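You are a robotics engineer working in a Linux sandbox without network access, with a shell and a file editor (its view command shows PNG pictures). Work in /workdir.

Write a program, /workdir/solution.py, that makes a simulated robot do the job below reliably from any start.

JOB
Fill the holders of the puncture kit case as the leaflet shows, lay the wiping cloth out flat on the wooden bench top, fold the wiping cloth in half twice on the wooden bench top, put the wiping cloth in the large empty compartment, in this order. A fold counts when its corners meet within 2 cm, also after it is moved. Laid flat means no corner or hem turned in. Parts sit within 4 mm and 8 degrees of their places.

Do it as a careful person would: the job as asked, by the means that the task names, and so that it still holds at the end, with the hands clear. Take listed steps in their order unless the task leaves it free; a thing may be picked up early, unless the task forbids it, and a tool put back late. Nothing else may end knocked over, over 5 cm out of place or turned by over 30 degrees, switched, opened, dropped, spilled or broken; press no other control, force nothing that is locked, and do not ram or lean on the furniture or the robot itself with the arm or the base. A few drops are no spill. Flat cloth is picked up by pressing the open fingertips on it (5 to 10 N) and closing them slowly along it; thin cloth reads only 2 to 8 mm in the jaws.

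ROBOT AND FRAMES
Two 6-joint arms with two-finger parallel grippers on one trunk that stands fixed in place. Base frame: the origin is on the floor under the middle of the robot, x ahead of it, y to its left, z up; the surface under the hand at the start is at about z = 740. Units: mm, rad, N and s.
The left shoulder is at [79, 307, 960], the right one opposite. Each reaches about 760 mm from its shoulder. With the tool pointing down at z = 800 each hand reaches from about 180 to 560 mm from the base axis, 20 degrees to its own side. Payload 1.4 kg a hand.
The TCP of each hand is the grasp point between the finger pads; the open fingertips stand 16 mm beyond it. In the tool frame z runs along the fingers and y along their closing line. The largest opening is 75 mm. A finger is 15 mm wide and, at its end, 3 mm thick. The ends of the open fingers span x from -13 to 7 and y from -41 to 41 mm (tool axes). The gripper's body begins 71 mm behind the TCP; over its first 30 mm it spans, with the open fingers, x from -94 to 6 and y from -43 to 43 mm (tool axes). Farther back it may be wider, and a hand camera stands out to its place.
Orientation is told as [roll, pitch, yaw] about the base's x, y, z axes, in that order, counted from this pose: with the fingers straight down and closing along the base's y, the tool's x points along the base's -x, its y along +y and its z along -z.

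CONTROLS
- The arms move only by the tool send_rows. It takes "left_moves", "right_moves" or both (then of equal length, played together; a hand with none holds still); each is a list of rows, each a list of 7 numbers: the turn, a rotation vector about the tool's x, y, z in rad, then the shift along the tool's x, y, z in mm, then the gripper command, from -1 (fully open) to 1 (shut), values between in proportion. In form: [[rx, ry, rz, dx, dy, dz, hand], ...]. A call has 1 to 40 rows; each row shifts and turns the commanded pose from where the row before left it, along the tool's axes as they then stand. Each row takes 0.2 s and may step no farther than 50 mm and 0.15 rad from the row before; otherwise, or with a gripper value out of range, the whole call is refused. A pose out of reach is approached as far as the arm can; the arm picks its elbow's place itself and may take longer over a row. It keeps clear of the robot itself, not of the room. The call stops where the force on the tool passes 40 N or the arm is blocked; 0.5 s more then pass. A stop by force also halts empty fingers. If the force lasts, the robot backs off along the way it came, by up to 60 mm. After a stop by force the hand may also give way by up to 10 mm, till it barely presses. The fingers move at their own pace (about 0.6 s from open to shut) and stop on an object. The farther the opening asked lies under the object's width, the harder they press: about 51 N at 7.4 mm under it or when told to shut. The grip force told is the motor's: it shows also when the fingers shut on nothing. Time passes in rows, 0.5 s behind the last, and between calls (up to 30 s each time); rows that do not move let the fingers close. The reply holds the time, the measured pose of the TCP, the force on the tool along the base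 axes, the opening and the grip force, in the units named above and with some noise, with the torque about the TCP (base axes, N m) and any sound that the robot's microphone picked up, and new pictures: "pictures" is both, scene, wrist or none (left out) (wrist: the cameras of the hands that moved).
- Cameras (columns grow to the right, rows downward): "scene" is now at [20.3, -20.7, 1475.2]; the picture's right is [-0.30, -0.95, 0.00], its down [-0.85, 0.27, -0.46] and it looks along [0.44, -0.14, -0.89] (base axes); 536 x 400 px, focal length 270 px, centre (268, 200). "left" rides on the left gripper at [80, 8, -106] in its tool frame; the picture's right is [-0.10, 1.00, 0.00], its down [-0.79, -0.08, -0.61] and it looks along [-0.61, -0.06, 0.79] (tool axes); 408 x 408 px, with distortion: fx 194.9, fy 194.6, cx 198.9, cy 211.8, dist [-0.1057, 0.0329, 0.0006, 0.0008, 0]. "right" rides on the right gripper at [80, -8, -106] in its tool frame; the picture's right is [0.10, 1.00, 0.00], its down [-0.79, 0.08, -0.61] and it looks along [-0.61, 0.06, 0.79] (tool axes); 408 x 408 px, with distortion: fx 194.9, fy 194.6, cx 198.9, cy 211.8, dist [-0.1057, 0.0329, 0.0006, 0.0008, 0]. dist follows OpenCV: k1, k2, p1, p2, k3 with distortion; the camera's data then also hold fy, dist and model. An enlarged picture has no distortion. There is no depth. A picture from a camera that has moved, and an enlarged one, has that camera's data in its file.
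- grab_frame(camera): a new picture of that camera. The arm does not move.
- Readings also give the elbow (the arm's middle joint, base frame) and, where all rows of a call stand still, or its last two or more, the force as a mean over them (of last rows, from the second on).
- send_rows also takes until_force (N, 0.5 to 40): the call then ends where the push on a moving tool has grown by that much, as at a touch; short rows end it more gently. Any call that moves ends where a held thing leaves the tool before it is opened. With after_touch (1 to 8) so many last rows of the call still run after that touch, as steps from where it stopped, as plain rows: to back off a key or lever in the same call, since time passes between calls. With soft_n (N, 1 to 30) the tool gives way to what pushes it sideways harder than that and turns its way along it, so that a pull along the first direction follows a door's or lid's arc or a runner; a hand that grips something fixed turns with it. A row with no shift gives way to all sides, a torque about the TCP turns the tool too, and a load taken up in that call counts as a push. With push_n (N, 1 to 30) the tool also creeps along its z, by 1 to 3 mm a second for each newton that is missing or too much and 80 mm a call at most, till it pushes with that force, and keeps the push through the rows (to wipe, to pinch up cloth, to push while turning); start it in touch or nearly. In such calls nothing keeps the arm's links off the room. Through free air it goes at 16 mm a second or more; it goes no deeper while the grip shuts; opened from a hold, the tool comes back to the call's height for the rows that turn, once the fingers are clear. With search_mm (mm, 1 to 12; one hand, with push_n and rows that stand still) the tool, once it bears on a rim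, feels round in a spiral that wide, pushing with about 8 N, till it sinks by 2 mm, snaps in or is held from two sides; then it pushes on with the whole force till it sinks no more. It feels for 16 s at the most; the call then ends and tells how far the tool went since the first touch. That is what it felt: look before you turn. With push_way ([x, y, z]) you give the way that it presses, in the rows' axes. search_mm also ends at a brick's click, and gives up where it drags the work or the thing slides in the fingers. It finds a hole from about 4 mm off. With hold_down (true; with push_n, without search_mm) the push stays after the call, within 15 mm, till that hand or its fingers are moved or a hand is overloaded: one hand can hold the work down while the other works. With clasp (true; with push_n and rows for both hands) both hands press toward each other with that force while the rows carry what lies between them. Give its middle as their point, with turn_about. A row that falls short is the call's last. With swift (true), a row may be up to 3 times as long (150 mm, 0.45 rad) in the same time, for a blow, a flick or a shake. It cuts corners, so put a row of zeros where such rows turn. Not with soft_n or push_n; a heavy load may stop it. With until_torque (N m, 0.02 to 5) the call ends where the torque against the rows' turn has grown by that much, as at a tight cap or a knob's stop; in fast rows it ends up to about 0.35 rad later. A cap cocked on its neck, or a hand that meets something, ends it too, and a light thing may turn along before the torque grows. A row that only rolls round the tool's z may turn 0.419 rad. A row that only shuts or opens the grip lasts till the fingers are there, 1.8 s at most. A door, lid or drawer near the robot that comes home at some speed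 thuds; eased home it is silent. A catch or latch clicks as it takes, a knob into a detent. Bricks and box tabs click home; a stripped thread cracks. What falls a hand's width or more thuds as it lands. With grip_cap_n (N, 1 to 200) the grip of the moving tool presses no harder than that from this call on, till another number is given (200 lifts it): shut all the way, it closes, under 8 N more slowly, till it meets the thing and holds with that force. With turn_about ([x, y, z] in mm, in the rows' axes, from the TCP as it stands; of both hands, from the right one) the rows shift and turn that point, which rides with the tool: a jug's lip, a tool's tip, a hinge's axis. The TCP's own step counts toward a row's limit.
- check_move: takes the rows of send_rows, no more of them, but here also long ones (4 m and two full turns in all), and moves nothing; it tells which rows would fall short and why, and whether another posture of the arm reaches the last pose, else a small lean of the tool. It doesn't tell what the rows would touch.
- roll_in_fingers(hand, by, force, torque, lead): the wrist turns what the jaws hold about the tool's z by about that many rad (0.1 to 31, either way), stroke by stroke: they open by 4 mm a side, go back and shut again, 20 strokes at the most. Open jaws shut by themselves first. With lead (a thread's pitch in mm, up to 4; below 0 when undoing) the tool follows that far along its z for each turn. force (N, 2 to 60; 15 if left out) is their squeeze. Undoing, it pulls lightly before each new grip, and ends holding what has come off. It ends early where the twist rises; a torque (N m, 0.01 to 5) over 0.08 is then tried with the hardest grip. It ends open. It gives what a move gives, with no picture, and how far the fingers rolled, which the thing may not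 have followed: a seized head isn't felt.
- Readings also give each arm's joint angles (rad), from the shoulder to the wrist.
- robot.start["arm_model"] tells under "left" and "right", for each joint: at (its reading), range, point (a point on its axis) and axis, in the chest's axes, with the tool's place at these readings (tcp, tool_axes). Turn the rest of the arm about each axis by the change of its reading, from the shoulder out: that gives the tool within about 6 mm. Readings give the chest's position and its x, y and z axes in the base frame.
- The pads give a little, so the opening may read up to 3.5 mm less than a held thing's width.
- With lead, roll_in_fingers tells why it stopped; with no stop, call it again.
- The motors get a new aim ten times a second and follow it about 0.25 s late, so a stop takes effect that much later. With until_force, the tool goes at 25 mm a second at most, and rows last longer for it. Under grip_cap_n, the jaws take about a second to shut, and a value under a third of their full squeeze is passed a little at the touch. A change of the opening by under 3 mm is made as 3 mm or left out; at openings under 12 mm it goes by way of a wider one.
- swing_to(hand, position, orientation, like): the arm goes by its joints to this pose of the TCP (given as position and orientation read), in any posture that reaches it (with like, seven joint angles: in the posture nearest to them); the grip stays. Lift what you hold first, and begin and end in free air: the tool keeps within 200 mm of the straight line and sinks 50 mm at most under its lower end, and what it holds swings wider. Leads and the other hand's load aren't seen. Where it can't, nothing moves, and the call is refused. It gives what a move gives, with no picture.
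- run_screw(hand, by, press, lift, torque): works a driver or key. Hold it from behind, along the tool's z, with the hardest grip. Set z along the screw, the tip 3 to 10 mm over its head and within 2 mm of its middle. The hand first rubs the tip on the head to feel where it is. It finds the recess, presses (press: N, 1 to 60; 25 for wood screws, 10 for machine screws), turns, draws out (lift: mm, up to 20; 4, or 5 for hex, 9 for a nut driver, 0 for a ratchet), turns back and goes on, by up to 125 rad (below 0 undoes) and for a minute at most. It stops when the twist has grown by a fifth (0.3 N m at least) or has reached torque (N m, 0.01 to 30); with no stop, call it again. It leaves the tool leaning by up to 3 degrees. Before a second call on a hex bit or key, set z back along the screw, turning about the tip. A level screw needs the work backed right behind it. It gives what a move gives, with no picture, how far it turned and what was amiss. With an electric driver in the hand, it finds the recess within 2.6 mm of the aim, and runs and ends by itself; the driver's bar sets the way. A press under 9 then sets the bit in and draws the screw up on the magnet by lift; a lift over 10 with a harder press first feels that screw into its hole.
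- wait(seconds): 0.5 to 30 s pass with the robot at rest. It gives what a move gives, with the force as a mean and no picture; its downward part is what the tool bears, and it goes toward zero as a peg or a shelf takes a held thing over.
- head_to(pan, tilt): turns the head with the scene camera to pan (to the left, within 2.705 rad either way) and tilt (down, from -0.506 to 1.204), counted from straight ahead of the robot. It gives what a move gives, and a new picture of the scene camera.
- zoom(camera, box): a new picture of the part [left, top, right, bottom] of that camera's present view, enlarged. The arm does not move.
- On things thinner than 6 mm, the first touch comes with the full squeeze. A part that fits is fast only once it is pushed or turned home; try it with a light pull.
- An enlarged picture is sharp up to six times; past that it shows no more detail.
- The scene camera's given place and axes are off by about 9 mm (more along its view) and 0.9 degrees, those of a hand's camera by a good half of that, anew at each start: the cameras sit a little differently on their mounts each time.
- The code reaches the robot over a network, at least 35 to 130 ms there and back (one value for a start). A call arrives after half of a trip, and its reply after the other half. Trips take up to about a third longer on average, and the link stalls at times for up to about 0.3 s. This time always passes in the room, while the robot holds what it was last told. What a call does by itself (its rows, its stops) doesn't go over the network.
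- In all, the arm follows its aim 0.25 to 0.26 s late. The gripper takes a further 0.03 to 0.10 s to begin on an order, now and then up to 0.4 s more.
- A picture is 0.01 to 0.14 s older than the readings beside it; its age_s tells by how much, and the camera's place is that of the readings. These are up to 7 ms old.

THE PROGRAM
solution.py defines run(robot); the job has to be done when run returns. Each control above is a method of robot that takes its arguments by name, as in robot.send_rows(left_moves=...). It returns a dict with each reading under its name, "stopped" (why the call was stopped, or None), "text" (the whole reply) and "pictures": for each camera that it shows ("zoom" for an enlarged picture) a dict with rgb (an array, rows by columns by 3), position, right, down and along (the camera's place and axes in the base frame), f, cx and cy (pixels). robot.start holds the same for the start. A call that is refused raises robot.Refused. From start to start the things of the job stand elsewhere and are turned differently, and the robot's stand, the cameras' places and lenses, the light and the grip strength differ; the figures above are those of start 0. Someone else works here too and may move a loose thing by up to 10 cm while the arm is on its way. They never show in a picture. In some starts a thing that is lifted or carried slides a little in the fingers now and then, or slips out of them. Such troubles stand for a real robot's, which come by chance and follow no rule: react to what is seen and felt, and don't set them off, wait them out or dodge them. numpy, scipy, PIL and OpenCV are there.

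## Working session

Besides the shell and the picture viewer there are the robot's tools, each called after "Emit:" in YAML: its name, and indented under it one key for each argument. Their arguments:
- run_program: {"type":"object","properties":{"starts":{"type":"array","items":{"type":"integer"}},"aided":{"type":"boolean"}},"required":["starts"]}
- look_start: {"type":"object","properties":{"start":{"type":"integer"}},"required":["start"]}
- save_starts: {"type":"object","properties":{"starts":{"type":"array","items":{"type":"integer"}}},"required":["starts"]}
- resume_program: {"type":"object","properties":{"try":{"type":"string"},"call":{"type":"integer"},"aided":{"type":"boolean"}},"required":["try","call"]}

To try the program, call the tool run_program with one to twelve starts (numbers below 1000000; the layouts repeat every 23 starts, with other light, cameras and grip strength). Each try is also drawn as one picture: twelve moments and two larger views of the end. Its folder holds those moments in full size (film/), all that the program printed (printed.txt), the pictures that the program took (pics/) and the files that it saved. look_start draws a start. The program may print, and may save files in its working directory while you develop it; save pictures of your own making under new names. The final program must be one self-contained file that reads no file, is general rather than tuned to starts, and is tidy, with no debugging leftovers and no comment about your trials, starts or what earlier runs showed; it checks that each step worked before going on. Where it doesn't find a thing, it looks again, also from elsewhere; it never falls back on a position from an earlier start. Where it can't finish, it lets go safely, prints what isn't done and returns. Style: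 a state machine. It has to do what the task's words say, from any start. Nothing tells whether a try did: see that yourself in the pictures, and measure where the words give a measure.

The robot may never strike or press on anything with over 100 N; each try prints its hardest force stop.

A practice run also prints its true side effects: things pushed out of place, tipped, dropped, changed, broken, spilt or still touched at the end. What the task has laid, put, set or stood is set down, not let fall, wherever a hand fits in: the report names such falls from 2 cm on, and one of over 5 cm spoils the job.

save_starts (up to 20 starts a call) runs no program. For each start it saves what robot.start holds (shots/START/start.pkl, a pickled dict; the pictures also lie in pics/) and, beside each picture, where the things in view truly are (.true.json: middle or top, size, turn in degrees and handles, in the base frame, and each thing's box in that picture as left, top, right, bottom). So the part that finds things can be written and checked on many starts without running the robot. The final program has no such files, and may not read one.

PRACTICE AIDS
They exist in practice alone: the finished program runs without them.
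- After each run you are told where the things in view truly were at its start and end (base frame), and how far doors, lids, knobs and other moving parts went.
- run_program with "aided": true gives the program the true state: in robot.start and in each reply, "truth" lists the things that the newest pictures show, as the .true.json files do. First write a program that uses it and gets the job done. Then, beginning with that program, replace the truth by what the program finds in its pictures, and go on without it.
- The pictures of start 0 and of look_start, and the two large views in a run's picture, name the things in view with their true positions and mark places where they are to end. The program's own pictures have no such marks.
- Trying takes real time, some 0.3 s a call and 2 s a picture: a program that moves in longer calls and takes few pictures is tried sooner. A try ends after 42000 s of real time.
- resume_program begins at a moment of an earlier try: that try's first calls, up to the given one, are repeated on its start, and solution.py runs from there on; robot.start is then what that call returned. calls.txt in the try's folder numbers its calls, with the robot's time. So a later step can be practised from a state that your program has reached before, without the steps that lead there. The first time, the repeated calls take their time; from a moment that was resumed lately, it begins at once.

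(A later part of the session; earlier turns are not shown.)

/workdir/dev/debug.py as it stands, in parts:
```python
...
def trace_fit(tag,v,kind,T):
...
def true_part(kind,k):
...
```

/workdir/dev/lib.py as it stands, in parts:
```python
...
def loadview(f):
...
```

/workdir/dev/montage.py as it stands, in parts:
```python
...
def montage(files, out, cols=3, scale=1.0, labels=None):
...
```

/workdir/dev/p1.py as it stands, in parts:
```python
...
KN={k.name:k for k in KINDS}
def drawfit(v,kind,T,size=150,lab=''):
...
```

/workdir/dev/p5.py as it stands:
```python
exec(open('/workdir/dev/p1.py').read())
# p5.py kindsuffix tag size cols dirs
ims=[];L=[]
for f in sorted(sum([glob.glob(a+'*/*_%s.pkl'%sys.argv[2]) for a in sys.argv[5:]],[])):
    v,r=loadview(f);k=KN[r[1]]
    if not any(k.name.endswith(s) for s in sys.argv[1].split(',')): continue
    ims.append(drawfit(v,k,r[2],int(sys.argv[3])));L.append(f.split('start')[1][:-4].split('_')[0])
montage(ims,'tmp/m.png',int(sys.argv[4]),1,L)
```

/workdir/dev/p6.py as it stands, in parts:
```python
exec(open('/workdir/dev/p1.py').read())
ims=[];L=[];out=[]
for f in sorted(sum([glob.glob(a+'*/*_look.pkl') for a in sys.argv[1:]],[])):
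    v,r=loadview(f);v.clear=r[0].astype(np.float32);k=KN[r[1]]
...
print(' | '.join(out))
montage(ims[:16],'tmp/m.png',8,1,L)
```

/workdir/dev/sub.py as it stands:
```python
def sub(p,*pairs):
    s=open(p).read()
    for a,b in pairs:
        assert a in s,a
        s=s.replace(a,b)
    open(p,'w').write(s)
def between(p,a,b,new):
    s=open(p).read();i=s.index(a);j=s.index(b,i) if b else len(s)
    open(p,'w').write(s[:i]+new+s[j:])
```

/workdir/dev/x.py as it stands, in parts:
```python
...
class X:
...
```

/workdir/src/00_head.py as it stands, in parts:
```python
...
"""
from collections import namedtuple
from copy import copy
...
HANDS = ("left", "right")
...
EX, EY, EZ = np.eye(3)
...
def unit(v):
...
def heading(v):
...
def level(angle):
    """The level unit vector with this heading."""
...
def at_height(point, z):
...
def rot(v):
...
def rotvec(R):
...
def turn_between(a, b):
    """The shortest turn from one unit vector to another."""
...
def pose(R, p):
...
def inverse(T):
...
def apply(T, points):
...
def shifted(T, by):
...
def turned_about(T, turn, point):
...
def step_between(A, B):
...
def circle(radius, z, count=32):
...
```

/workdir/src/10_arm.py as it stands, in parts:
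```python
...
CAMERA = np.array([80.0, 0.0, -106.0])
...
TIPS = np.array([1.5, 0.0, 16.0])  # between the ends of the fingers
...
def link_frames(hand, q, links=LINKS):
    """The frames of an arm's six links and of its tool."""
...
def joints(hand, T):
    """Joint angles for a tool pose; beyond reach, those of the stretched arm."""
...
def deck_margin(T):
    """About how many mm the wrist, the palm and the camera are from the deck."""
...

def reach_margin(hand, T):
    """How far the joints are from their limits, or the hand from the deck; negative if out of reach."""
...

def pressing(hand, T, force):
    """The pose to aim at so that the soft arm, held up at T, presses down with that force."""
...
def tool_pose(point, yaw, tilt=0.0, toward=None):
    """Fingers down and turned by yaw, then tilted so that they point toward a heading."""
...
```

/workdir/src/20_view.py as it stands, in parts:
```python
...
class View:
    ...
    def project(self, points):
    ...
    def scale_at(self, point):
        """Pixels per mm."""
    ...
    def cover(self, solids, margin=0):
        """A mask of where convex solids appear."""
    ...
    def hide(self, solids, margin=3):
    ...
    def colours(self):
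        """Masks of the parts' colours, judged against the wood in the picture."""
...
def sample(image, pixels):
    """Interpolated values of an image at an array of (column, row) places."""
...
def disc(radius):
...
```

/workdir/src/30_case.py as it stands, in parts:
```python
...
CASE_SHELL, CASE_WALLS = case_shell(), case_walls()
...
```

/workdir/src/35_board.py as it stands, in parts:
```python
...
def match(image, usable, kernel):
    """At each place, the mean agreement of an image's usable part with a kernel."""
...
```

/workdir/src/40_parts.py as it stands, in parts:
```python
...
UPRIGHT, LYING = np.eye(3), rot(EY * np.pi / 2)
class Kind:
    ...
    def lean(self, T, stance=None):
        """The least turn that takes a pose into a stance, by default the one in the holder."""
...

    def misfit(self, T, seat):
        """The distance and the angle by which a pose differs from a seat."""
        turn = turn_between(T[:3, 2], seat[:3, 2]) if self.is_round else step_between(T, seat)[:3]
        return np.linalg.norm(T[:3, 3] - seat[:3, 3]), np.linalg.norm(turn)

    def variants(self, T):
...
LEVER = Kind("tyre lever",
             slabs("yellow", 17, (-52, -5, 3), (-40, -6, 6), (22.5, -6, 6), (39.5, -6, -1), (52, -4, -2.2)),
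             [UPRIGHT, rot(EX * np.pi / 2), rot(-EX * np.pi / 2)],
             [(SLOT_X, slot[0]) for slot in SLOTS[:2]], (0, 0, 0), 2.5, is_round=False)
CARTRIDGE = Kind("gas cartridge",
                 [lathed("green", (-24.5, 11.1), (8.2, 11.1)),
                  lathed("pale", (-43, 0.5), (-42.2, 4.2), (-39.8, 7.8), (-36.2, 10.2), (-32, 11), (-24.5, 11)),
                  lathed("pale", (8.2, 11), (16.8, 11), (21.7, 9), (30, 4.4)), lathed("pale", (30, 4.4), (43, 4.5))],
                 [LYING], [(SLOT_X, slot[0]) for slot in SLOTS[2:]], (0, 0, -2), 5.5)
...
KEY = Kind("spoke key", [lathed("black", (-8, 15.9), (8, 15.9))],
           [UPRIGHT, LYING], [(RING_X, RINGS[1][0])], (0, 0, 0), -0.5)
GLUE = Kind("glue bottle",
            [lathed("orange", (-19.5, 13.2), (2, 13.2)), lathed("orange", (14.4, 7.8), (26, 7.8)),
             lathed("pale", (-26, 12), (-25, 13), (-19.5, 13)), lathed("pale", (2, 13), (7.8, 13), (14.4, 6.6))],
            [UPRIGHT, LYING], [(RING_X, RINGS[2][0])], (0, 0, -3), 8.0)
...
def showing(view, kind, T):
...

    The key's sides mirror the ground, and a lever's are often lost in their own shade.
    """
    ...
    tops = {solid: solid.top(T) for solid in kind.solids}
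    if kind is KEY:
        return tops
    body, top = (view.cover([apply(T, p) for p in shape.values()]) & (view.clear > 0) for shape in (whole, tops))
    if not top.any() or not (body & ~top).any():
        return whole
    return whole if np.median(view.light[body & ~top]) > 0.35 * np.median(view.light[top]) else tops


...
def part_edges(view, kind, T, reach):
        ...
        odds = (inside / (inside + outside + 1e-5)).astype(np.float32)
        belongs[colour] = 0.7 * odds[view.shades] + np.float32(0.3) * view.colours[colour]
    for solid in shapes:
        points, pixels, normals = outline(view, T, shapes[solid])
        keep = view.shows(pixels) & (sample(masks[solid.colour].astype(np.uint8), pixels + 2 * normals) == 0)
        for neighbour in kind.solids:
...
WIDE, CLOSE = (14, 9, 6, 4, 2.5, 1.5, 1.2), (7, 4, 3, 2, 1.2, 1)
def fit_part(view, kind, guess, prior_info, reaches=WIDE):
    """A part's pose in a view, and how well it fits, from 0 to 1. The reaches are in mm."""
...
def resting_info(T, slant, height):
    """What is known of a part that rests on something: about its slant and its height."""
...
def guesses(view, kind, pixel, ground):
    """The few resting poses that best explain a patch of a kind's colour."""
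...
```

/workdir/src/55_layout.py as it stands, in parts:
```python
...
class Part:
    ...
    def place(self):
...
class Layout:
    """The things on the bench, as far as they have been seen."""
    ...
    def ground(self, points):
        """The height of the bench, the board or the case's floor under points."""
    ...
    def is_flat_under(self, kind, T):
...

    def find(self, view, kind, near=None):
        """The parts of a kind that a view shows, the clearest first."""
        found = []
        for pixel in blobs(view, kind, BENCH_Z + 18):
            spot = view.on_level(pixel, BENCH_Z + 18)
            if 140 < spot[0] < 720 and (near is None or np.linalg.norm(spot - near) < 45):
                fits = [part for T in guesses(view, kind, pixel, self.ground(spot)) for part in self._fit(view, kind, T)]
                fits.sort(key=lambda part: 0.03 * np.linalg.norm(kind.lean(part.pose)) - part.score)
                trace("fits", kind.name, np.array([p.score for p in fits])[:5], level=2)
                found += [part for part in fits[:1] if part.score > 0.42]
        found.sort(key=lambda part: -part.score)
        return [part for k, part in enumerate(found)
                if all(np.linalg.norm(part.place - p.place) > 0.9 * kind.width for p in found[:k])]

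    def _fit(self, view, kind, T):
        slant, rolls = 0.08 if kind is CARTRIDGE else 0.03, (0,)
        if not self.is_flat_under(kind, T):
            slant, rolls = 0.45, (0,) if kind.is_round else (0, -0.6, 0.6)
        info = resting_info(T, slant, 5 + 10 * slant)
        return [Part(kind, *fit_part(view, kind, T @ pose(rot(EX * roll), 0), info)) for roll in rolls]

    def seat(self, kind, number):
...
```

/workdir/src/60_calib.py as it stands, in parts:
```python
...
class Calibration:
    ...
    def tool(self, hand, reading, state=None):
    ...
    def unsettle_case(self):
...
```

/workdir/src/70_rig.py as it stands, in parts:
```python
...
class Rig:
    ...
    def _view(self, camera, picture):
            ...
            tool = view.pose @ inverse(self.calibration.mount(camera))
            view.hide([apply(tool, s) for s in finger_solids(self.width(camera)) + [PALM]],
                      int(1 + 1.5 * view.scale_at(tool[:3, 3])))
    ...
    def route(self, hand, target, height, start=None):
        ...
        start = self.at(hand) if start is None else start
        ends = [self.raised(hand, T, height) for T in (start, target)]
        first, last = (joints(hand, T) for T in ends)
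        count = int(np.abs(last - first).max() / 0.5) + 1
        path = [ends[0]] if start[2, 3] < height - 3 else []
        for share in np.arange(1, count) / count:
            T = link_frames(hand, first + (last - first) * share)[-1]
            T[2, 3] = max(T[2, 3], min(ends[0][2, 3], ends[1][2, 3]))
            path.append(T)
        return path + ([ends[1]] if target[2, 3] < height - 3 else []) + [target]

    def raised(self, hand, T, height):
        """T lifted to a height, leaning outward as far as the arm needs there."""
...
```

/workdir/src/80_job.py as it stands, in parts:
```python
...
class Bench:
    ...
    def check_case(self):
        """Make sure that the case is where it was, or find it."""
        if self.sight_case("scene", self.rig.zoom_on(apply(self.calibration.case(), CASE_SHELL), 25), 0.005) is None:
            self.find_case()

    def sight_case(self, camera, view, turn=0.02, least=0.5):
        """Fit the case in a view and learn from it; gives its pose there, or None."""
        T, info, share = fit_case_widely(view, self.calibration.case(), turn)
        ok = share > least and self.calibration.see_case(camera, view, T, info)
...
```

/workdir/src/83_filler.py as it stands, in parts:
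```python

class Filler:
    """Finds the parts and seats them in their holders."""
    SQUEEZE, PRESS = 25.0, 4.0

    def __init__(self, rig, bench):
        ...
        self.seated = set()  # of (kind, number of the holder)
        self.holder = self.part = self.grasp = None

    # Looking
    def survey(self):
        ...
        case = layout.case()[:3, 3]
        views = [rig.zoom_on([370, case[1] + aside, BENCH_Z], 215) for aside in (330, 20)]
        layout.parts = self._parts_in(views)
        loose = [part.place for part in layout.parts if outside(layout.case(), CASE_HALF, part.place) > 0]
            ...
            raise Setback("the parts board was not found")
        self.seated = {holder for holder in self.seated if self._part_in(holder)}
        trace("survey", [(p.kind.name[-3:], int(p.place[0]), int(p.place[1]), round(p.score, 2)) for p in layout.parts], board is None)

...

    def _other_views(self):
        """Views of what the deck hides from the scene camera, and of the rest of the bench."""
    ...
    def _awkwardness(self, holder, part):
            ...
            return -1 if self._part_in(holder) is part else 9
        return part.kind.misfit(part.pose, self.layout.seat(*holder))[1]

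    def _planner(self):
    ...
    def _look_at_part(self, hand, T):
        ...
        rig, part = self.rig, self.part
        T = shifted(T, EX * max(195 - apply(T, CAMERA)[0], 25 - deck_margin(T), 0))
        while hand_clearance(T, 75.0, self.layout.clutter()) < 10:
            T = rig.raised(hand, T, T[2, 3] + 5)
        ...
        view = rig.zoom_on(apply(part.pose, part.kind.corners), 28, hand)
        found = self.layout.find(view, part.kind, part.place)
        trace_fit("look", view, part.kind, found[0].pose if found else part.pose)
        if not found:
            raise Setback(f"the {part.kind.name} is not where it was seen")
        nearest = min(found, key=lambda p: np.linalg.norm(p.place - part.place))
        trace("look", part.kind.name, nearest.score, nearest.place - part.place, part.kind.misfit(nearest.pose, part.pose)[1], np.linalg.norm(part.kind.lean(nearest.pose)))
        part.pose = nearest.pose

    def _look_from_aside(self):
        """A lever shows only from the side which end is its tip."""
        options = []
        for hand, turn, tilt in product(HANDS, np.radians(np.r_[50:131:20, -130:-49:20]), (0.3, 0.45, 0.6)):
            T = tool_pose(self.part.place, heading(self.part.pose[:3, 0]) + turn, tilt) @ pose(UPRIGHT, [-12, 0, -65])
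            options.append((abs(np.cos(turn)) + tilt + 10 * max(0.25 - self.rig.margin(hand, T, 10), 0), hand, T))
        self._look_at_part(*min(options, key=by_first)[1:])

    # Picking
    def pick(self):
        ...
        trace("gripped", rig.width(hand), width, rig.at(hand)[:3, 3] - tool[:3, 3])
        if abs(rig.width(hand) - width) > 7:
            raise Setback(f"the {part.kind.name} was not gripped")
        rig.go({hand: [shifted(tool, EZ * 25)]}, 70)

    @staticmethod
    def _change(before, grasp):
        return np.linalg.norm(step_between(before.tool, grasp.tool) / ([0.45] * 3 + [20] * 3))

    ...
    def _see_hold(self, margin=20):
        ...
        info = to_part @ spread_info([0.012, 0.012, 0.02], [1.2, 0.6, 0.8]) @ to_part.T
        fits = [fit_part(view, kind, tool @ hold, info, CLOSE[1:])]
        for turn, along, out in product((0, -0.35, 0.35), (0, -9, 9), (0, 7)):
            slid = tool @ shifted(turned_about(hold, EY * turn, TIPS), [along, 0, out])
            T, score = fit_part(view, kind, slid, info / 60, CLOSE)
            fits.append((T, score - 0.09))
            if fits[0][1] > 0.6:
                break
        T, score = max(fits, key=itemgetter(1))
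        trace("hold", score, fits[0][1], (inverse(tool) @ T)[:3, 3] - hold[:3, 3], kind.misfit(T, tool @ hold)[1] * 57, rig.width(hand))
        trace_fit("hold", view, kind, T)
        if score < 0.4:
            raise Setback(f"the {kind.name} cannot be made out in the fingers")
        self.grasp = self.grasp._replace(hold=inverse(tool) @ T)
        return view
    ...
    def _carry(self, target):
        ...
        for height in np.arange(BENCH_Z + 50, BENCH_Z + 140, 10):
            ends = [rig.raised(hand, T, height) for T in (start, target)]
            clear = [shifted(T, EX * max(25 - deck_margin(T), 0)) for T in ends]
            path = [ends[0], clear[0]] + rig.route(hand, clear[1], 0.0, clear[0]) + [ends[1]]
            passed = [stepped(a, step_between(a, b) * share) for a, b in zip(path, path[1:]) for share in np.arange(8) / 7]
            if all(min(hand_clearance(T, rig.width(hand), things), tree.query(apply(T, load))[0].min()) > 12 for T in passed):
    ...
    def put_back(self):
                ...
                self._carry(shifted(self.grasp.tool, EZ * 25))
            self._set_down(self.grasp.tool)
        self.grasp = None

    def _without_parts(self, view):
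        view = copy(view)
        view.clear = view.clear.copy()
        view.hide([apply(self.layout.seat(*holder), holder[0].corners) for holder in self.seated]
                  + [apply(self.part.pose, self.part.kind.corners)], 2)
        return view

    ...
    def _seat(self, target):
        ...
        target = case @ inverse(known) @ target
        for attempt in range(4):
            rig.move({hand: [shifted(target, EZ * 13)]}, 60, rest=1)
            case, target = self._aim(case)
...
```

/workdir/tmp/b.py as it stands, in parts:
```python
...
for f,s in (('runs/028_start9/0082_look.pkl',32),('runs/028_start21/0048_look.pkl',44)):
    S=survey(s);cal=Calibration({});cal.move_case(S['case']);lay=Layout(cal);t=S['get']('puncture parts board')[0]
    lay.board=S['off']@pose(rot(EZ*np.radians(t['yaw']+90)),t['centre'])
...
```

```bash
cd /workdir && sed -i 's/0.03 \* np.linalg.norm(kind.lean(part.pose)) - part.score/0.06 * np.linalg.norm(kind.lean(part.pose)) - part.score/' src/55_layout.py && cat > dev/p7.py <<'E'
exec(open('/workdir/dev/p1.py').read())
trace=lambda *a,**k:0
ims=[];L=[];out=[]
for f in sorted(sum([glob.glob(a+'*/*_look.pkl') for a in sys.argv[2:]],[])):
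    v,r=loadview(f);v.clear=r[0].astype(np.float32);k=KN[r[1]]
    if not any(k.name.endswith(s) for s in sys.argv[1].split(',')): continue
    s=int(f.split('start')[1].split('/')[0])%23+23
    S=survey(s);t=S['get']('puncture parts board')[0]
    cs=sorted(glob.glob(f.rsplit('/',1)[0]+'/*_case.pkl'));C=loadview(cs[0])[1][-1] if cs else S['case'];C=pose(rot(EZ*heading(C[:3,0])),at_height(C[:3,3],740))
    lay=Layout(type('C',(),dict(case=lambda:C)))
    lay.board=C@inverse(S['case'])@S['off']@pose(rot(EZ*np.radians(t['yaw']+90)),t['centre']);t0=time.time()
    F=lay.find(v,k,r[2][:3,3]);T,sc=(F[0].pose,F[0].score) if F else (r[2],0)
    out.append('%s %.2f z%.0f y%d t%d %.0fs'%(f.split('start')[1][:-9],sc,T[2,3]-740,heading(T[:3,0 if k is LEVER else 2])*57.3,np.linalg.norm(k.lean(T))*57.3,time.time()-t0))
    if sc<(0.85 if k is LEVER else 0.6): ims.append(drawfit(v,k,T,200));L.append(out[-1][:8])
print(' | '.join(out))
if ims: montage(ims[:16],'tmp/m.png',8,1,L)
E
python3 dev/p7.py lever,key,tin runs/029
```

```text
0/0046 0.98 z10 y-9 t0 1s | 0/0049 0.98 z14 y-8 t0 0s | 0/0089 0.98 z8 y-63 t7 1s | 0/0097 0.99 z7 y-63 t8 1s | 0/0105 0.98 z7 y-63 t8 1s | 0/0113 0.98 z7 y-63 t7 1s | 0/0121 0.98 z7 y-63 t8 1s | 0/0124 0.99 z14 y-63 t8 1s | 12/0048 0.98 z9 y0 t0 1s | 12/0050 0.97 z13 y0 t0 0s | 12/0099 0.98 z10 y0 t0 1s | 12/0102 0.96 z17 y0 t0 0s | 12/0267 0.92 z23 y-76 t0 0s | 12/0314 0.81 z21 y-91 t0 0s | 18/0046 0.99 z12 y-1 t0 1s | 18/0049 0.97 z16 y0 t0 0s | 18/0073 0.84 z8 y89 t1 1s | 18/0075 0.76 z12 y90 t1 1s | 18/0077 0.98 z11 y90 t1 0s | 18/0079 0.59 z13 y90 t0 1s | 18/0081 0.98 z11 y90 t1 0s | 18/0125 0.98 z8 y7 t27 1s | 18/0127 0.97 z12 y6 t25 1s | 18/0129 0.97 z14 y7 t23 1s | 18/0150 0.88 z8 y-88 t1 0s | 18/0152 0.99 z11 y-89 t1 0s | 18/0330 0.93 z21 y-76 t1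 0s | 18/0377 0.91 z15 y29 t0 0s | 18/0379 0.87 z14 y140 t0 0s | 18/0418 0.90 z18 y149 t13 0s | 18/0443 0.88 z14 y-144 t0 0s | 18/0464 0.87 z14 y-128 t0 0s | 21/0048 0.96 z12 y-5 t0 1s | 21/0051 0.97 z16 y-4 t0 1s | 21/0095 0.98 z10 y108 t8 1s | 21/0100 0.95 z13 y107 t8 1s | 21/0103 0.97 z17 y107 t11 1s | 21/0140 0.98 z10 y109 t8 1s | 21/0144 0.81 z6 y108 t9 1s | 21/0146 0.96 z16 y108 t6 1s | 21/0210 0.96 z6 y-1 t3 1s | 21/0214 0.99 z11 y-1 t1 2s | 21/0370 0.81 z22 y-107 t0 0s | 7/0046 0.99 z11 y0 t0 1s | 7/0048 0.85 z13 y0 t1 0s | 7/0092 0.99 z10 y0 t0 1s | 7/0094 0.97 z14 y0 t0 0s | 7/0231 0.91 z20 y122 t0 0s | 7/0287 0.77 z16 y166 t0 0s | 7/0333 0.85 z18 y120 t28 0s | 7/0354 0.77 z20 y144 t89 0s | 7/0362 0.72 z20 y-35 t90 0s | 9/0046 0.99 z10 y-1 t0 1s | 9/0049 0.97 z14 y0 t0 0s | 9/0096 0.98 z11 y-24 t4 1s | 9/0099 0.90 z25 y-21 t7 1s | 9/0272 0.92 z21 y-76 t0 0s | 9/0318 0.73 z12 y-3 t29 0s | 9/0320 0.80 z12 y-1 t29 0s | 9/0357 0.45 z6 y-3 t0 0s
```

View /workdir/tmp/m.png

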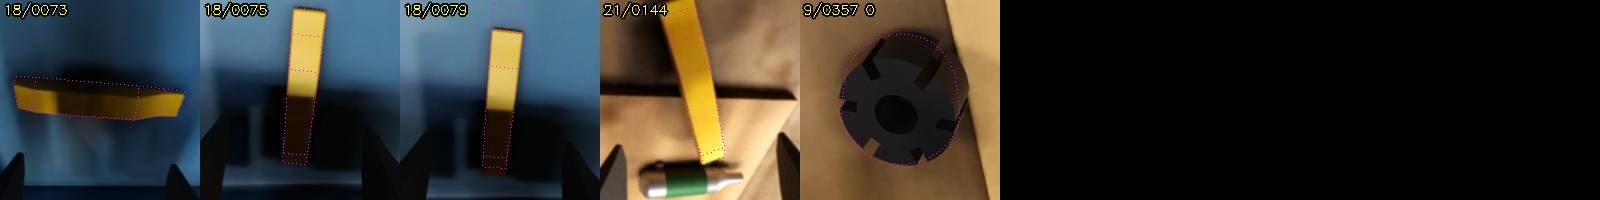

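```bash
cd /workdir && cat > tmp/s.py <<'E'
exec(open('dev/sub.py').read())
sub('src/40_parts.py',
('(-52, -5, 3), (-40, -6, 6), (22.5, -6, 6), (39.5, -6, -1), (52, -4, -2.2)','(-51, -5, 3), (-39.5, -6, 6), (22, -6, 6), (39, -6, -1), (51, -4, -2.2)'),
('''    The key's sides mirror the ground, and a lever's are often lost in their own shade.''','''    The key's sides mirror the case, and a lever's are often lost in their own shade.'''),
('''    if kind is KEY:
        return tops
    body, top = (view.cover([apply(T, p) for p in shape.values()]) & (view.clear > 0) for shape in (whole, tops))
    if not top.any() or not (body & ~top).any():
        return whole
''','''    if kind is KEY:
        around = view.project(T[:3, 3] + circle(25, 0))
        return tops if (sample(view.blueness, around) > 0.08).mean() > 0.3 else whole
    body, top = (view.cover([apply(T, p) for p in shape.values()]) & (view.clear > 0) for shape in (whole, tops))
    if not top.any() or not (body & ~top).any():
        return whole
'''))
E
python3 tmp/s.py; python3 dev/p7.py key runs/029;  python3 dev/p2.py; python3 dev/p4.py runs/029 | grep "lever\|key"; python3 dev/p5.py tin,key hold 170 9 runs/029_start{7,9,12,21}
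```

```text
12/0314 0.59 z18 y-17 t0 0s | 7/0287 0.71 z15 y87 t0 0s | 7/0333 0.85 z18 y120 t28 0s | 7/0354 0.77 z20 y144 t89 0s | 7/0362 0.72 z20 y-35 t90 0s | 9/0318 0.50 z1 y12 t29 0s | 9/0320 0.77 z12 y-1 t28 0s | 9/0357 0.57 z10 y37 t89 0s
24 2s ['lever yaw -179 tilt 11/0']
25 2s ['lever yaw -179 tilt 6/0']
28 2s ['lever yaw 179 tilt 0/0']
29 2s ['lever yaw 2 tilt 5/18']
30 2s ['lever yaw 178 tilt 0/0']
32 2s ['MISS ridge 507', 'e key yaw 0 tilt 0/29']
33 2s ['lever yaw 179 tilt 0/0']
35 2s ['lever yaw -179 tilt 0/0', 'ottle yaw -179 tilt 90/90']
38 2s ['MISS lever 372', 'FALSE lever 0.95']
39 2s ['FALSE e key 0.48']
40 2s ['lever yaw -179 tilt 0/0']
42 1s ['lever yaw 178 tilt 0/0']
44 2s ['MISS h tin 172', 'MISS e key 194']
tyre lever [0.54 1.41 6.03 0.72 0.92 0.98]
gas cartridge [0.28 2.11 4.47 0.59 0.64 0.73]
patch tin [0.18 1.54 3.38 0.77 0.91 0.94]
spoke key [0.45 2.19 4.55 0.59 0.7  0.76]
glue bottle [1.14 2.66 7.06 0.62 0.67 0.9 ]
tyre lever 1.0|1.7 (1 0 1) 2|2 0 0 0 ; 1.0|1.8 (0 1 0) 1|2 2 0 0 ; 1.0|2.5 (0 -1 4) 4|2 -1 3 3 ; 0.0|0.0 (0 0 0) 0|10 -2 3 6 ; 0.9|1.1 (1 1 0) 1|-1 1 0 0 ; 1.0|4.8 (3 -1 3) 178|5 -1 3 4 ; 1.0|1.0 (-1 0 0) 1|-1 -1 0 0 ; 1.0|1.6 (-2 0 1) 2|-1 0 0 0 ; 1.0|0.1 (-1 0 2) 1|1 -1 0 0 ; 1.0|1.5 (1 0 1) 1|2 0 0 0 ; 1.0|45.0 (0 45 0) 3|1 0 0 0
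spoke key 0.8|1.5 (0 0 1) 20|0 0 5 21 ; 0.8|16.6 (-12 19 4) 25|-12 18 7 30 ; 0.7|13.2 (11 -5 5) 2|11 -5 8 0
```

View /workdir/tmp/m.png

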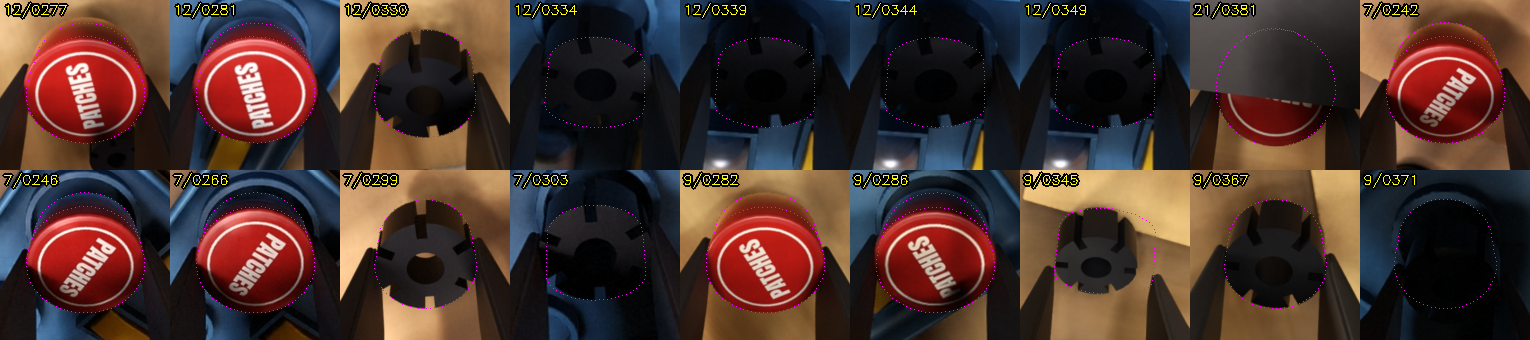

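```bash
cd /workdir && cat > tmp/s.py <<'E'
exec(open('dev/sub.py').read())
sub('src/40_parts.py',
('''        belongs[colour] = 0.7 * odds[view.shades] + np.float32(0.3) * view.colours[colour]
''','''        belongs[colour] = 0.7 * odds[view.shades] + np.float32(0.3) * view.colours[colour]
        if kind is KEY:  # bridge the slots in its rim
            belongs[colour] = cv2.morphologyEx(belongs[colour], cv2.MORPH_CLOSE, disc(int(2.8 * view.scale_at(T[:3, 3]))))
'''))
sub('src/55_layout.py',
('''    def find(self, view, kind, near=None):
        """The parts of a kind that a view shows, the clearest first."""
''','''    def find(self, view, kind, expected=None):
        """The parts of a kind that a view shows, the clearest first; or only the one near an expected pose."""
'''),
('''            if 140 < spot[0] < 720 and (near is None or np.linalg.norm(spot - near) < 45):
                fits = [part for T in guesses(view, kind, pixel, self.ground(spot)) for part in self._fit(view, kind, T)]
                fits.sort(key=lambda part: 0.06 * np.linalg.norm(kind.lean(part.pose)) - part.score)
                trace("fits", kind.name, np.array([p.score for p in fits])[:5], level=2)
                found += [part for part in fits[:1] if part.score > 0.42]
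        found.sort(key=lambda part: -part.score)
        return [part for k, part in enumerate(found)
''','''            if 140 < spot[0] < 720 and (expected is None or np.linalg.norm(spot - expected[:3, 3]) < 35):
                fits = [part for T in guesses(view, kind, pixel, self.ground(spot)) for part in self._fit(view, kind, T)]
                found += sorted(fits, key=lambda part: part.score)[-1:]
        if expected is not None:
            found += self._fit(view, kind, expected, 0.07)
        trace("fits", kind.name, np.array([p.score for p in found]), level=2)
        found = sorted((part for part in found if part.score > 0.45), key=lambda part: -part.score)
        return [part for k, part in enumerate(found)
'''),
('''    def _fit(self, view, kind, T):
        slant, rolls = 0.08 if kind is CARTRIDGE else 0.03, (0,)
        if not self.is_flat_under(kind, T):
            slant, rolls = 0.45, (0,) if kind.is_round else (0, -0.6, 0.6)
        info = resting_info(T, slant, 5 + 10 * slant)
        return [Part(kind, *fit_part(view, kind, T @ pose(rot(EX * roll), 0), info)) for roll in rolls]
''','''    def _fit(self, view, kind, T, favour=0.0):
        """Fits from a guess; the farther one leans, the less it is believed."""
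        slant, rolls = 0.08 if kind is CARTRIDGE else 0.03, (0,)
        if not self.is_flat_under(kind, T):
            slant, rolls = 0.45, (0,) if kind.is_round or favour else (0, -0.6, 0.6)
        info, reaches = resting_info(T, slant, 5 + 10 * slant), CLOSE if favour else WIDE
        fits = [fit_part(view, kind, T @ pose(rot(EX * roll), 0), info, reaches) for roll in rolls]
        return [Part(kind, S, score * (1 + favour - 0.1 * np.linalg.norm(kind.lean(S)))) for S, score in fits]
'''))
sub('src/70_rig.py',
('''        ends = [self.raised(hand, T, height) for T in (start, target)]
        first, last = (joints(hand, T) for T in ends)
        count = int(np.abs(last - first).max() / 0.5) + 1
        path = [ends[0]] if start[2, 3] < height - 3 else []
        for share in np.arange(1, count) / count:
            T = link_frames(hand, first + (last - first) * share)[-1]
            T[2, 3] = max(T[2, 3], min(ends[0][2, 3], ends[1][2, 3]))
            path.append(T)
        return path + ([ends[1]] if target[2, 3] < height - 3 else []) + [target]
''','''        ends = [self.raised(hand, T, height) for T in (start, target)]
        first, last = (joints(hand, off_deck(T)) for T in ends)
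        path = [start, ends[0]]
        for q in np.linspace(first, last, int(np.abs(last - first).max() / 0.5) + 2):
            T = link_frames(hand, q)[-1]
            T[2, 3] = max(T[2, 3], min(ends[0][2, 3], ends[1][2, 3]))
            path.append(off_deck(T))
        path += [ends[1], target]
        return [T for before, T in zip(path, path[1:-1])
                if min(np.abs(T - before).max(), np.abs(T - target).max()) > 3] + [target]
'''))
sub('src/10_arm.py',
('''def reach_margin(''','''def off_deck(T):
    return shifted(T, EX * max(25 - deck_margin(T), 0))


def reach_margin('''))
sub('src/80_job.py',
('''        """Make sure that the case is where it was, or find it."""
        if self.sight_case("scene", self.rig.zoom_on(apply(self.calibration.case(), CASE_SHELL), 25), 0.005) is None:
            self.find_case()
''','''        """Make sure that the case is where it was, or find it."""
        if self.sight_case("scene", self.rig.zoom_on(apply(self.calibration.case(), CASE_SHELL), 25), 0.005) is None:
            self.find_case()

    def view_holders(self):
        return self.rig.zoom_on(apply(self.calibration.case(), [-95, 0, 0]), 120)
'''))
sub('src/83_filler.py',
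('''    SQUEEZE, PRESS = 25.0, 4.0
''','''    SQUEEZE, PRESS = 25.0, 3.0
'''),
('''        self.holder = self.part = self.grasp = None
''','''        self.attempts = Counter()
        self.holder = self.part = self.grasp = None
'''),
('''for aside in (330, 20)]
''','''for aside in (330, 20)] + [self.bench.view_holders()]
'''),
('''        self.seated = {holder for holder in self.seated if self._part_in(holder)}
''','''        seen = self._see_case(views[2], layout.case())
        self.seated = {holder for holder in self.seated if self._sits(views[2], seen, holder, 4.2) is True}
'''),
('''    def _other_views(self):''','''    def _sits(self, view, case, holder, limit):
        """Whether a part appears within so many mm of its seat; None if it cannot be made out."""
        kind, number = holder
        seat = case @ kind.seats[number]
        found = self.layout.find(view, kind, seat)
        trace_fit("check", view, kind, found[0].pose if found else seat)
        if not found:
            trace("CHECK", kind.name, limit, "unseen", true_part(kind, number))
            return None
        T = found[0].pose
        moves = apply(turned_about(seat, -kind.turn_onto(T, seat), seat[:3, 3]), kind.corners) - apply(seat, kind.corners)
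        sight = unit(seat[:3, 3] - view.pose[:3, 3])
        shift, sway = (np.linalg.norm(np.cross(m, sight), axis=-1).max() for m in (T[:3, 3] - seat[:3, 3], moves))
        trace("CHECK", kind.name, limit, found[0].score, shift, sway, true_part(kind, number))
        return bool(max(shift, sway) < limit)

    def _other_views(self):'''),
('''        return part.kind.misfit(part.pose, self.layout.seat(*holder))[1]
''','''        return np.linalg.norm(part.kind.turn_onto(part.pose, self.layout.seat(*holder)))
'''),
('''        T = shifted(T, EX * max(195 - apply(T, CAMERA)[0], 25 - deck_margin(T), 0))
''','''        T = in_sight(T)
'''),
('''        found = self.layout.find(view, part.kind, part.place)
''','''        found = self.layout.find(view, part.kind, part.pose)
'''),
('''        nearest = min(found, key=lambda p: np.linalg.norm(p.place - part.place))
        trace("look", part.kind.name, nearest.score, nearest.place - part.place, part.kind.misfit(nearest.pose, part.pose)[1], np.linalg.norm(part.kind.lean(nearest.pose)))
        part.pose = nearest.pose
''','''        trace("look", part.kind.name, found[0].score, found[0].place - part.place, part.kind.turn_onto(found[0].pose, part.pose), np.linalg.norm(part.kind.lean(found[0].pose)))
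        part.pose = found[0].pose
        return unit(part.place - view.pose[:3, 3])
'''),
('''        options = []
        for hand, turn, tilt in product(HANDS, np.radians(np.r_[50:131:20, -130:-49:20]), (0.3, 0.45, 0.6)):
            T = tool_pose(self.part.place, heading(self.part.pose[:3, 0]) + turn, tilt) @ pose(UPRIGHT, [-12, 0, -65])
            options.append((abs(np.cos(turn)) + tilt + 10 * max(0.25 - self.rig.margin(hand, T, 10), 0), hand, T))
        self._look_at_part(*min(options, key=by_first)[1:])
''','''        part = self.part
        for _ in range(2):
            options = []
            for hand, yaw, tilt in product(HANDS, np.radians(np.arange(0, 360, 20)), (0.15, 0.3, 0.45, 0.6)):
                T = in_sight(tool_pose(part.place, yaw, tilt) @ pose(UPRIGHT, [-12, 0, -65]))
                profile = abs(unit(part.place - apply(T, CAMERA)) @ part.pose[:3, 1])
                options.append((tilt - 4 * min(profile, 0.6) + 10 * max(0.25 - self.rig.margin(hand, T, 10), 0), hand, T))
            if abs(self._look_at_part(*min(options, key=by_first)[1:]) @ part.pose[:3, 1]) > 0.35:
                return
'''),
('''        if abs(rig.width(hand) - width) > 7:
            raise Setback(f"the {part.kind.name} was not gripped")
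        rig.go({hand: [shifted(tool, EZ * 25)]}, 70)
''','''        if abs(rig.width(hand) - width) > 7:
            raise Setback(f"the {part.kind.name} was not gripped")
        lifted = shifted(tool, EZ * 25)
        rig.go({hand: [lifted]}, 70)
        if apply(lifted, CAMERA)[0] < 195:
            self._carry(in_sight(shifted(lifted, EZ * 25)))
'''),
('''        fits = [fit_part(view, kind, tool @ hold, info, CLOSE[1:])]
        for turn, along, out in product((0, -0.35, 0.35), (0, -9, 9), (0, 7)):
            slid = tool @ shifted(turned_about(hold, EY * turn, TIPS), [along, 0, out])
            T, score = fit_part(view, kind, slid, info / 60, CLOSE)
            fits.append((T, score - 0.09))
            if fits[0][1] > 0.6:
                break
        T, score = max(fits, key=itemgetter(1))
        trace("hold", score, fits[0][1], (inverse(tool) @ T)[:3, 3] - hold[:3, 3], kind.misfit(T, tool @ hold)[1] * 57, rig.width(hand))
        trace_fit("hold", view, kind, T)
        if score < 0.4:
            raise Setback(f"the {kind.name} cannot be made out in the fingers")
''','''        fits = [fit_part(view, kind, tool @ hold, info, CLOSE[1:]), (tool @ hold, 0.5)]
        for turn, along, out in product((0, -0.35, 0.35), (0, -9, 9), (0, 7)):
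            slid = tool @ shifted(turned_about(hold, EY * turn, TIPS), [along, 0, out])
            T, score = fit_part(view, kind, slid, info / 60, CLOSE)
            fits.append((T, score - 0.12))
            if fits[0][1] > 0.6:
                break
        T, score = max(fits, key=itemgetter(1))
        trace("hold", score, fits[0][1], (inverse(tool) @ T)[:3, 3] - hold[:3, 3], np.linalg.norm(kind.turn_onto(T, tool @ hold)) * 57, rig.width(hand))
        trace_fit("hold", view, kind, T)
'''),
('''            ends = [rig.raised(hand, T, height) for T in (start, target)]
            clear = [shifted(T, EX * max(25 - deck_margin(T), 0)) for T in ends]
            path = [ends[0], clear[0]] + rig.route(hand, clear[1], 0.0, clear[0]) + [ends[1]]
''','''            ends = [rig.raised(hand, T, height) for T in (start, target)]
            path = ends[:1] + rig.route(hand, ends[1], 0.0, ends[0])
'''),
('''            self._set_down(self.grasp.tool)
        self.grasp = None
''','''            self._set_down(self.grasp.tool)
        elif self.grasp is not None:
            self._release(12.0)
'''),
('''                  + [apply(self.part.pose, self.part.kind.corners)], 2)
''','''                  + [apply(part.pose, part.kind.corners) for part in self.layout.parts], 2)
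'''),
('''        view.hide([apply(self.layout.seat(*holder), holder[0].corners) for holder in self.seated]
                  + [apply''','''        view.hide([apply'''))
s=open('src/83_filler.py').read()
s=s[:s.index('        for attempt in range(4):\n            rig.move({hand: [shifted(target, EZ * 13)]}')]+'''        for reach in (5.0, 8.0):
            rig.move({hand: [shifted(target, EZ * 13)]}, 60, rest=1)
            case, target = self._aim(case)
            rig.ease(hand, shifted(target, EZ * 2), 0.5, 2.0)
            trace("over", rig.at(hand)[:3, 3] - target[:3, 3])
            pressed = pressing(hand, target, self.PRESS)
            rig.move({hand: [pressed]}, 30, rest=1, loaded=True)
            trace("SEAT", kind.name, int(reach), rig.at(hand)[:3, 3] - target[:3, 3])
            stir = [level(k * np.pi / 4) * reach * min(k / 4, 1, (20 - k) / 8) for k in range(1, 21)]
            rig.move({hand: [shifted(pressed, by) for by in stir]}, 35, rest=1, loaded=True)
            trace("SEARCHED", rig.at(hand)[:3, 3] - target[:3, 3])
            if rig.at(hand)[2, 3] - target[2, 3] < 2.5:
                break
        self._release(6.0)
        rig.calibration.unsettle_case()
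        self.attempts[self.holder] += 1
        self.part.pose = case @ kind.seats[number]
        view = self._look_back(hand, target)
        limit = min(2.7 + 0.5 * self.attempts[self.holder], 4.2)
        if self._sits(view, self._see_case(view, case), self.holder, limit) is False:
            raise Setback(f"the {kind.name} does not sit in its holder")
        self.seated.add(self.holder)

    def _look_back(self, hand, tool):
        """A view of the part that was let go at this pose of the hand."""
        rig = self.rig
        above = rig.raised(hand, tool, tool[2, 3] + 50 + 15 * (self.part.kind is GLUE))
        ahead = in_sight(shifted(above, unit(above[:3, 0] * [-1, -1, 0]) * 35))
        rig.jaws[hand] = 75.0
        rig.go({hand: [ahead if rig.margin(hand, ahead) > 0.05 else above]}, rest=1)
        return rig.zoom_on(apply(self.part.pose, self.part.kind.corners), 45, hand)
'''
s=s.replace('''

class Filler:''','''

def in_sight(T):
    """A pose of a hand, moved ahead until the deck is out of its camera's way."""
    return off_deck(shifted(T, EX * max(195 - apply(T, CAMERA)[0], 0)))


class Filler:''')
open('src/83_filler.py','w').write(s)
sub('src/40_parts.py',
('''    def misfit(self, T, seat):
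        """The distance and the angle by which a pose differs from a seat."""
        turn = turn_between(T[:3, 2], seat[:3, 2]) if self.is_round else step_between(T, seat)[:3]
        return np.linalg.norm(T[:3, 3] - seat[:3, 3]), np.linalg.norm(turn)
''','''    def turn_onto(self, T, seat):
        """The least turn that makes a pose lie like a seat."""
        return turn_between(T[:3, 2], seat[:3, 2]) if self.is_round else rotvec(seat[:3, :3] @ T[:3, :3].T)
'''))
sub('src/00_head.py',('import namedtuple','import Counter, namedtuple'))
E
python3 tmp/s.py; grep -n misfit src/*.py
cat > dev/e9.py <<'E'
def main(robot):
    x=X(robot);rig,b,cal=x.rig,x.b,x.cal
    rig.park(*HANDS);b.find_case()
    b.sight_case('scene',b.view_holders())
    for h in HANDS: b.calibrate(h);rig.park(h)
    f=Filler(rig,b);bad=0
    for k in range(22):
        try:
            f.survey()
            if not f.choose(): trace('DONE');break
            f.pick();f.place()
        except Setback as e:
            trace('SETBACK',e);f.put_back();bad+=1
            if bad>5: break
E
cat > dev/f.py <<'E'
import sys,re,os
for d in sys.argv[1:]:
    out=[];cur='';last={}
    for l in open(d+'/printed.txt'):
        m=re.match(r'\[(\d+) (\d+)s\] (\w+) ?(.*)',l)
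        if l.startswith('CRASH'): out.append(l[:400])
        if not m: continue
        n,t,k,r=m.groups()
        if k in('SEAT','SEARCHED'): cur+=('>' if k=='SEARCHED' else ' ')+'%.0f'%float(r.replace(']',' ').split()[-1])
        elif k=='CHECK':
            w=r.split();tr=r[r.index('(['):] if '([' in r else '';tr=re.sub(r'[\[\](),]','',tr).split()
            if w[1]=='cartridge': tr=tr[:3]+tr[4:]
            elif w[1]!='lever': tr=tr[:4]
            s='%s %s'%(w[1][:3],'unseen' if w[3]=='unseen' else '%.1f %.1f %.1f'%tuple(map(float,w[3:6])))+' T'+','.join(tr)
            if cur: out.append(n+' '+s+cur);cur=''
            elif w[3]=='unseen' or max(map(float,w[4:6]))>float(os.environ.get('L',3.4)): out.append(n+' scene '+s)
        elif k in('SETBACK','DONE'): out.append(n+' '+k+' '+r.strip()[:90]+(t+'s' if k=='DONE' else ''))
        elif k=='NOTE' and 'first touch' not in r: out.append(n+' NOTE '+r[10:120])
    print('==',d[5:],' | '.join(out))
E
dev/build.sh dev/x.py dev/e9.py
```

```text
(no output)
```

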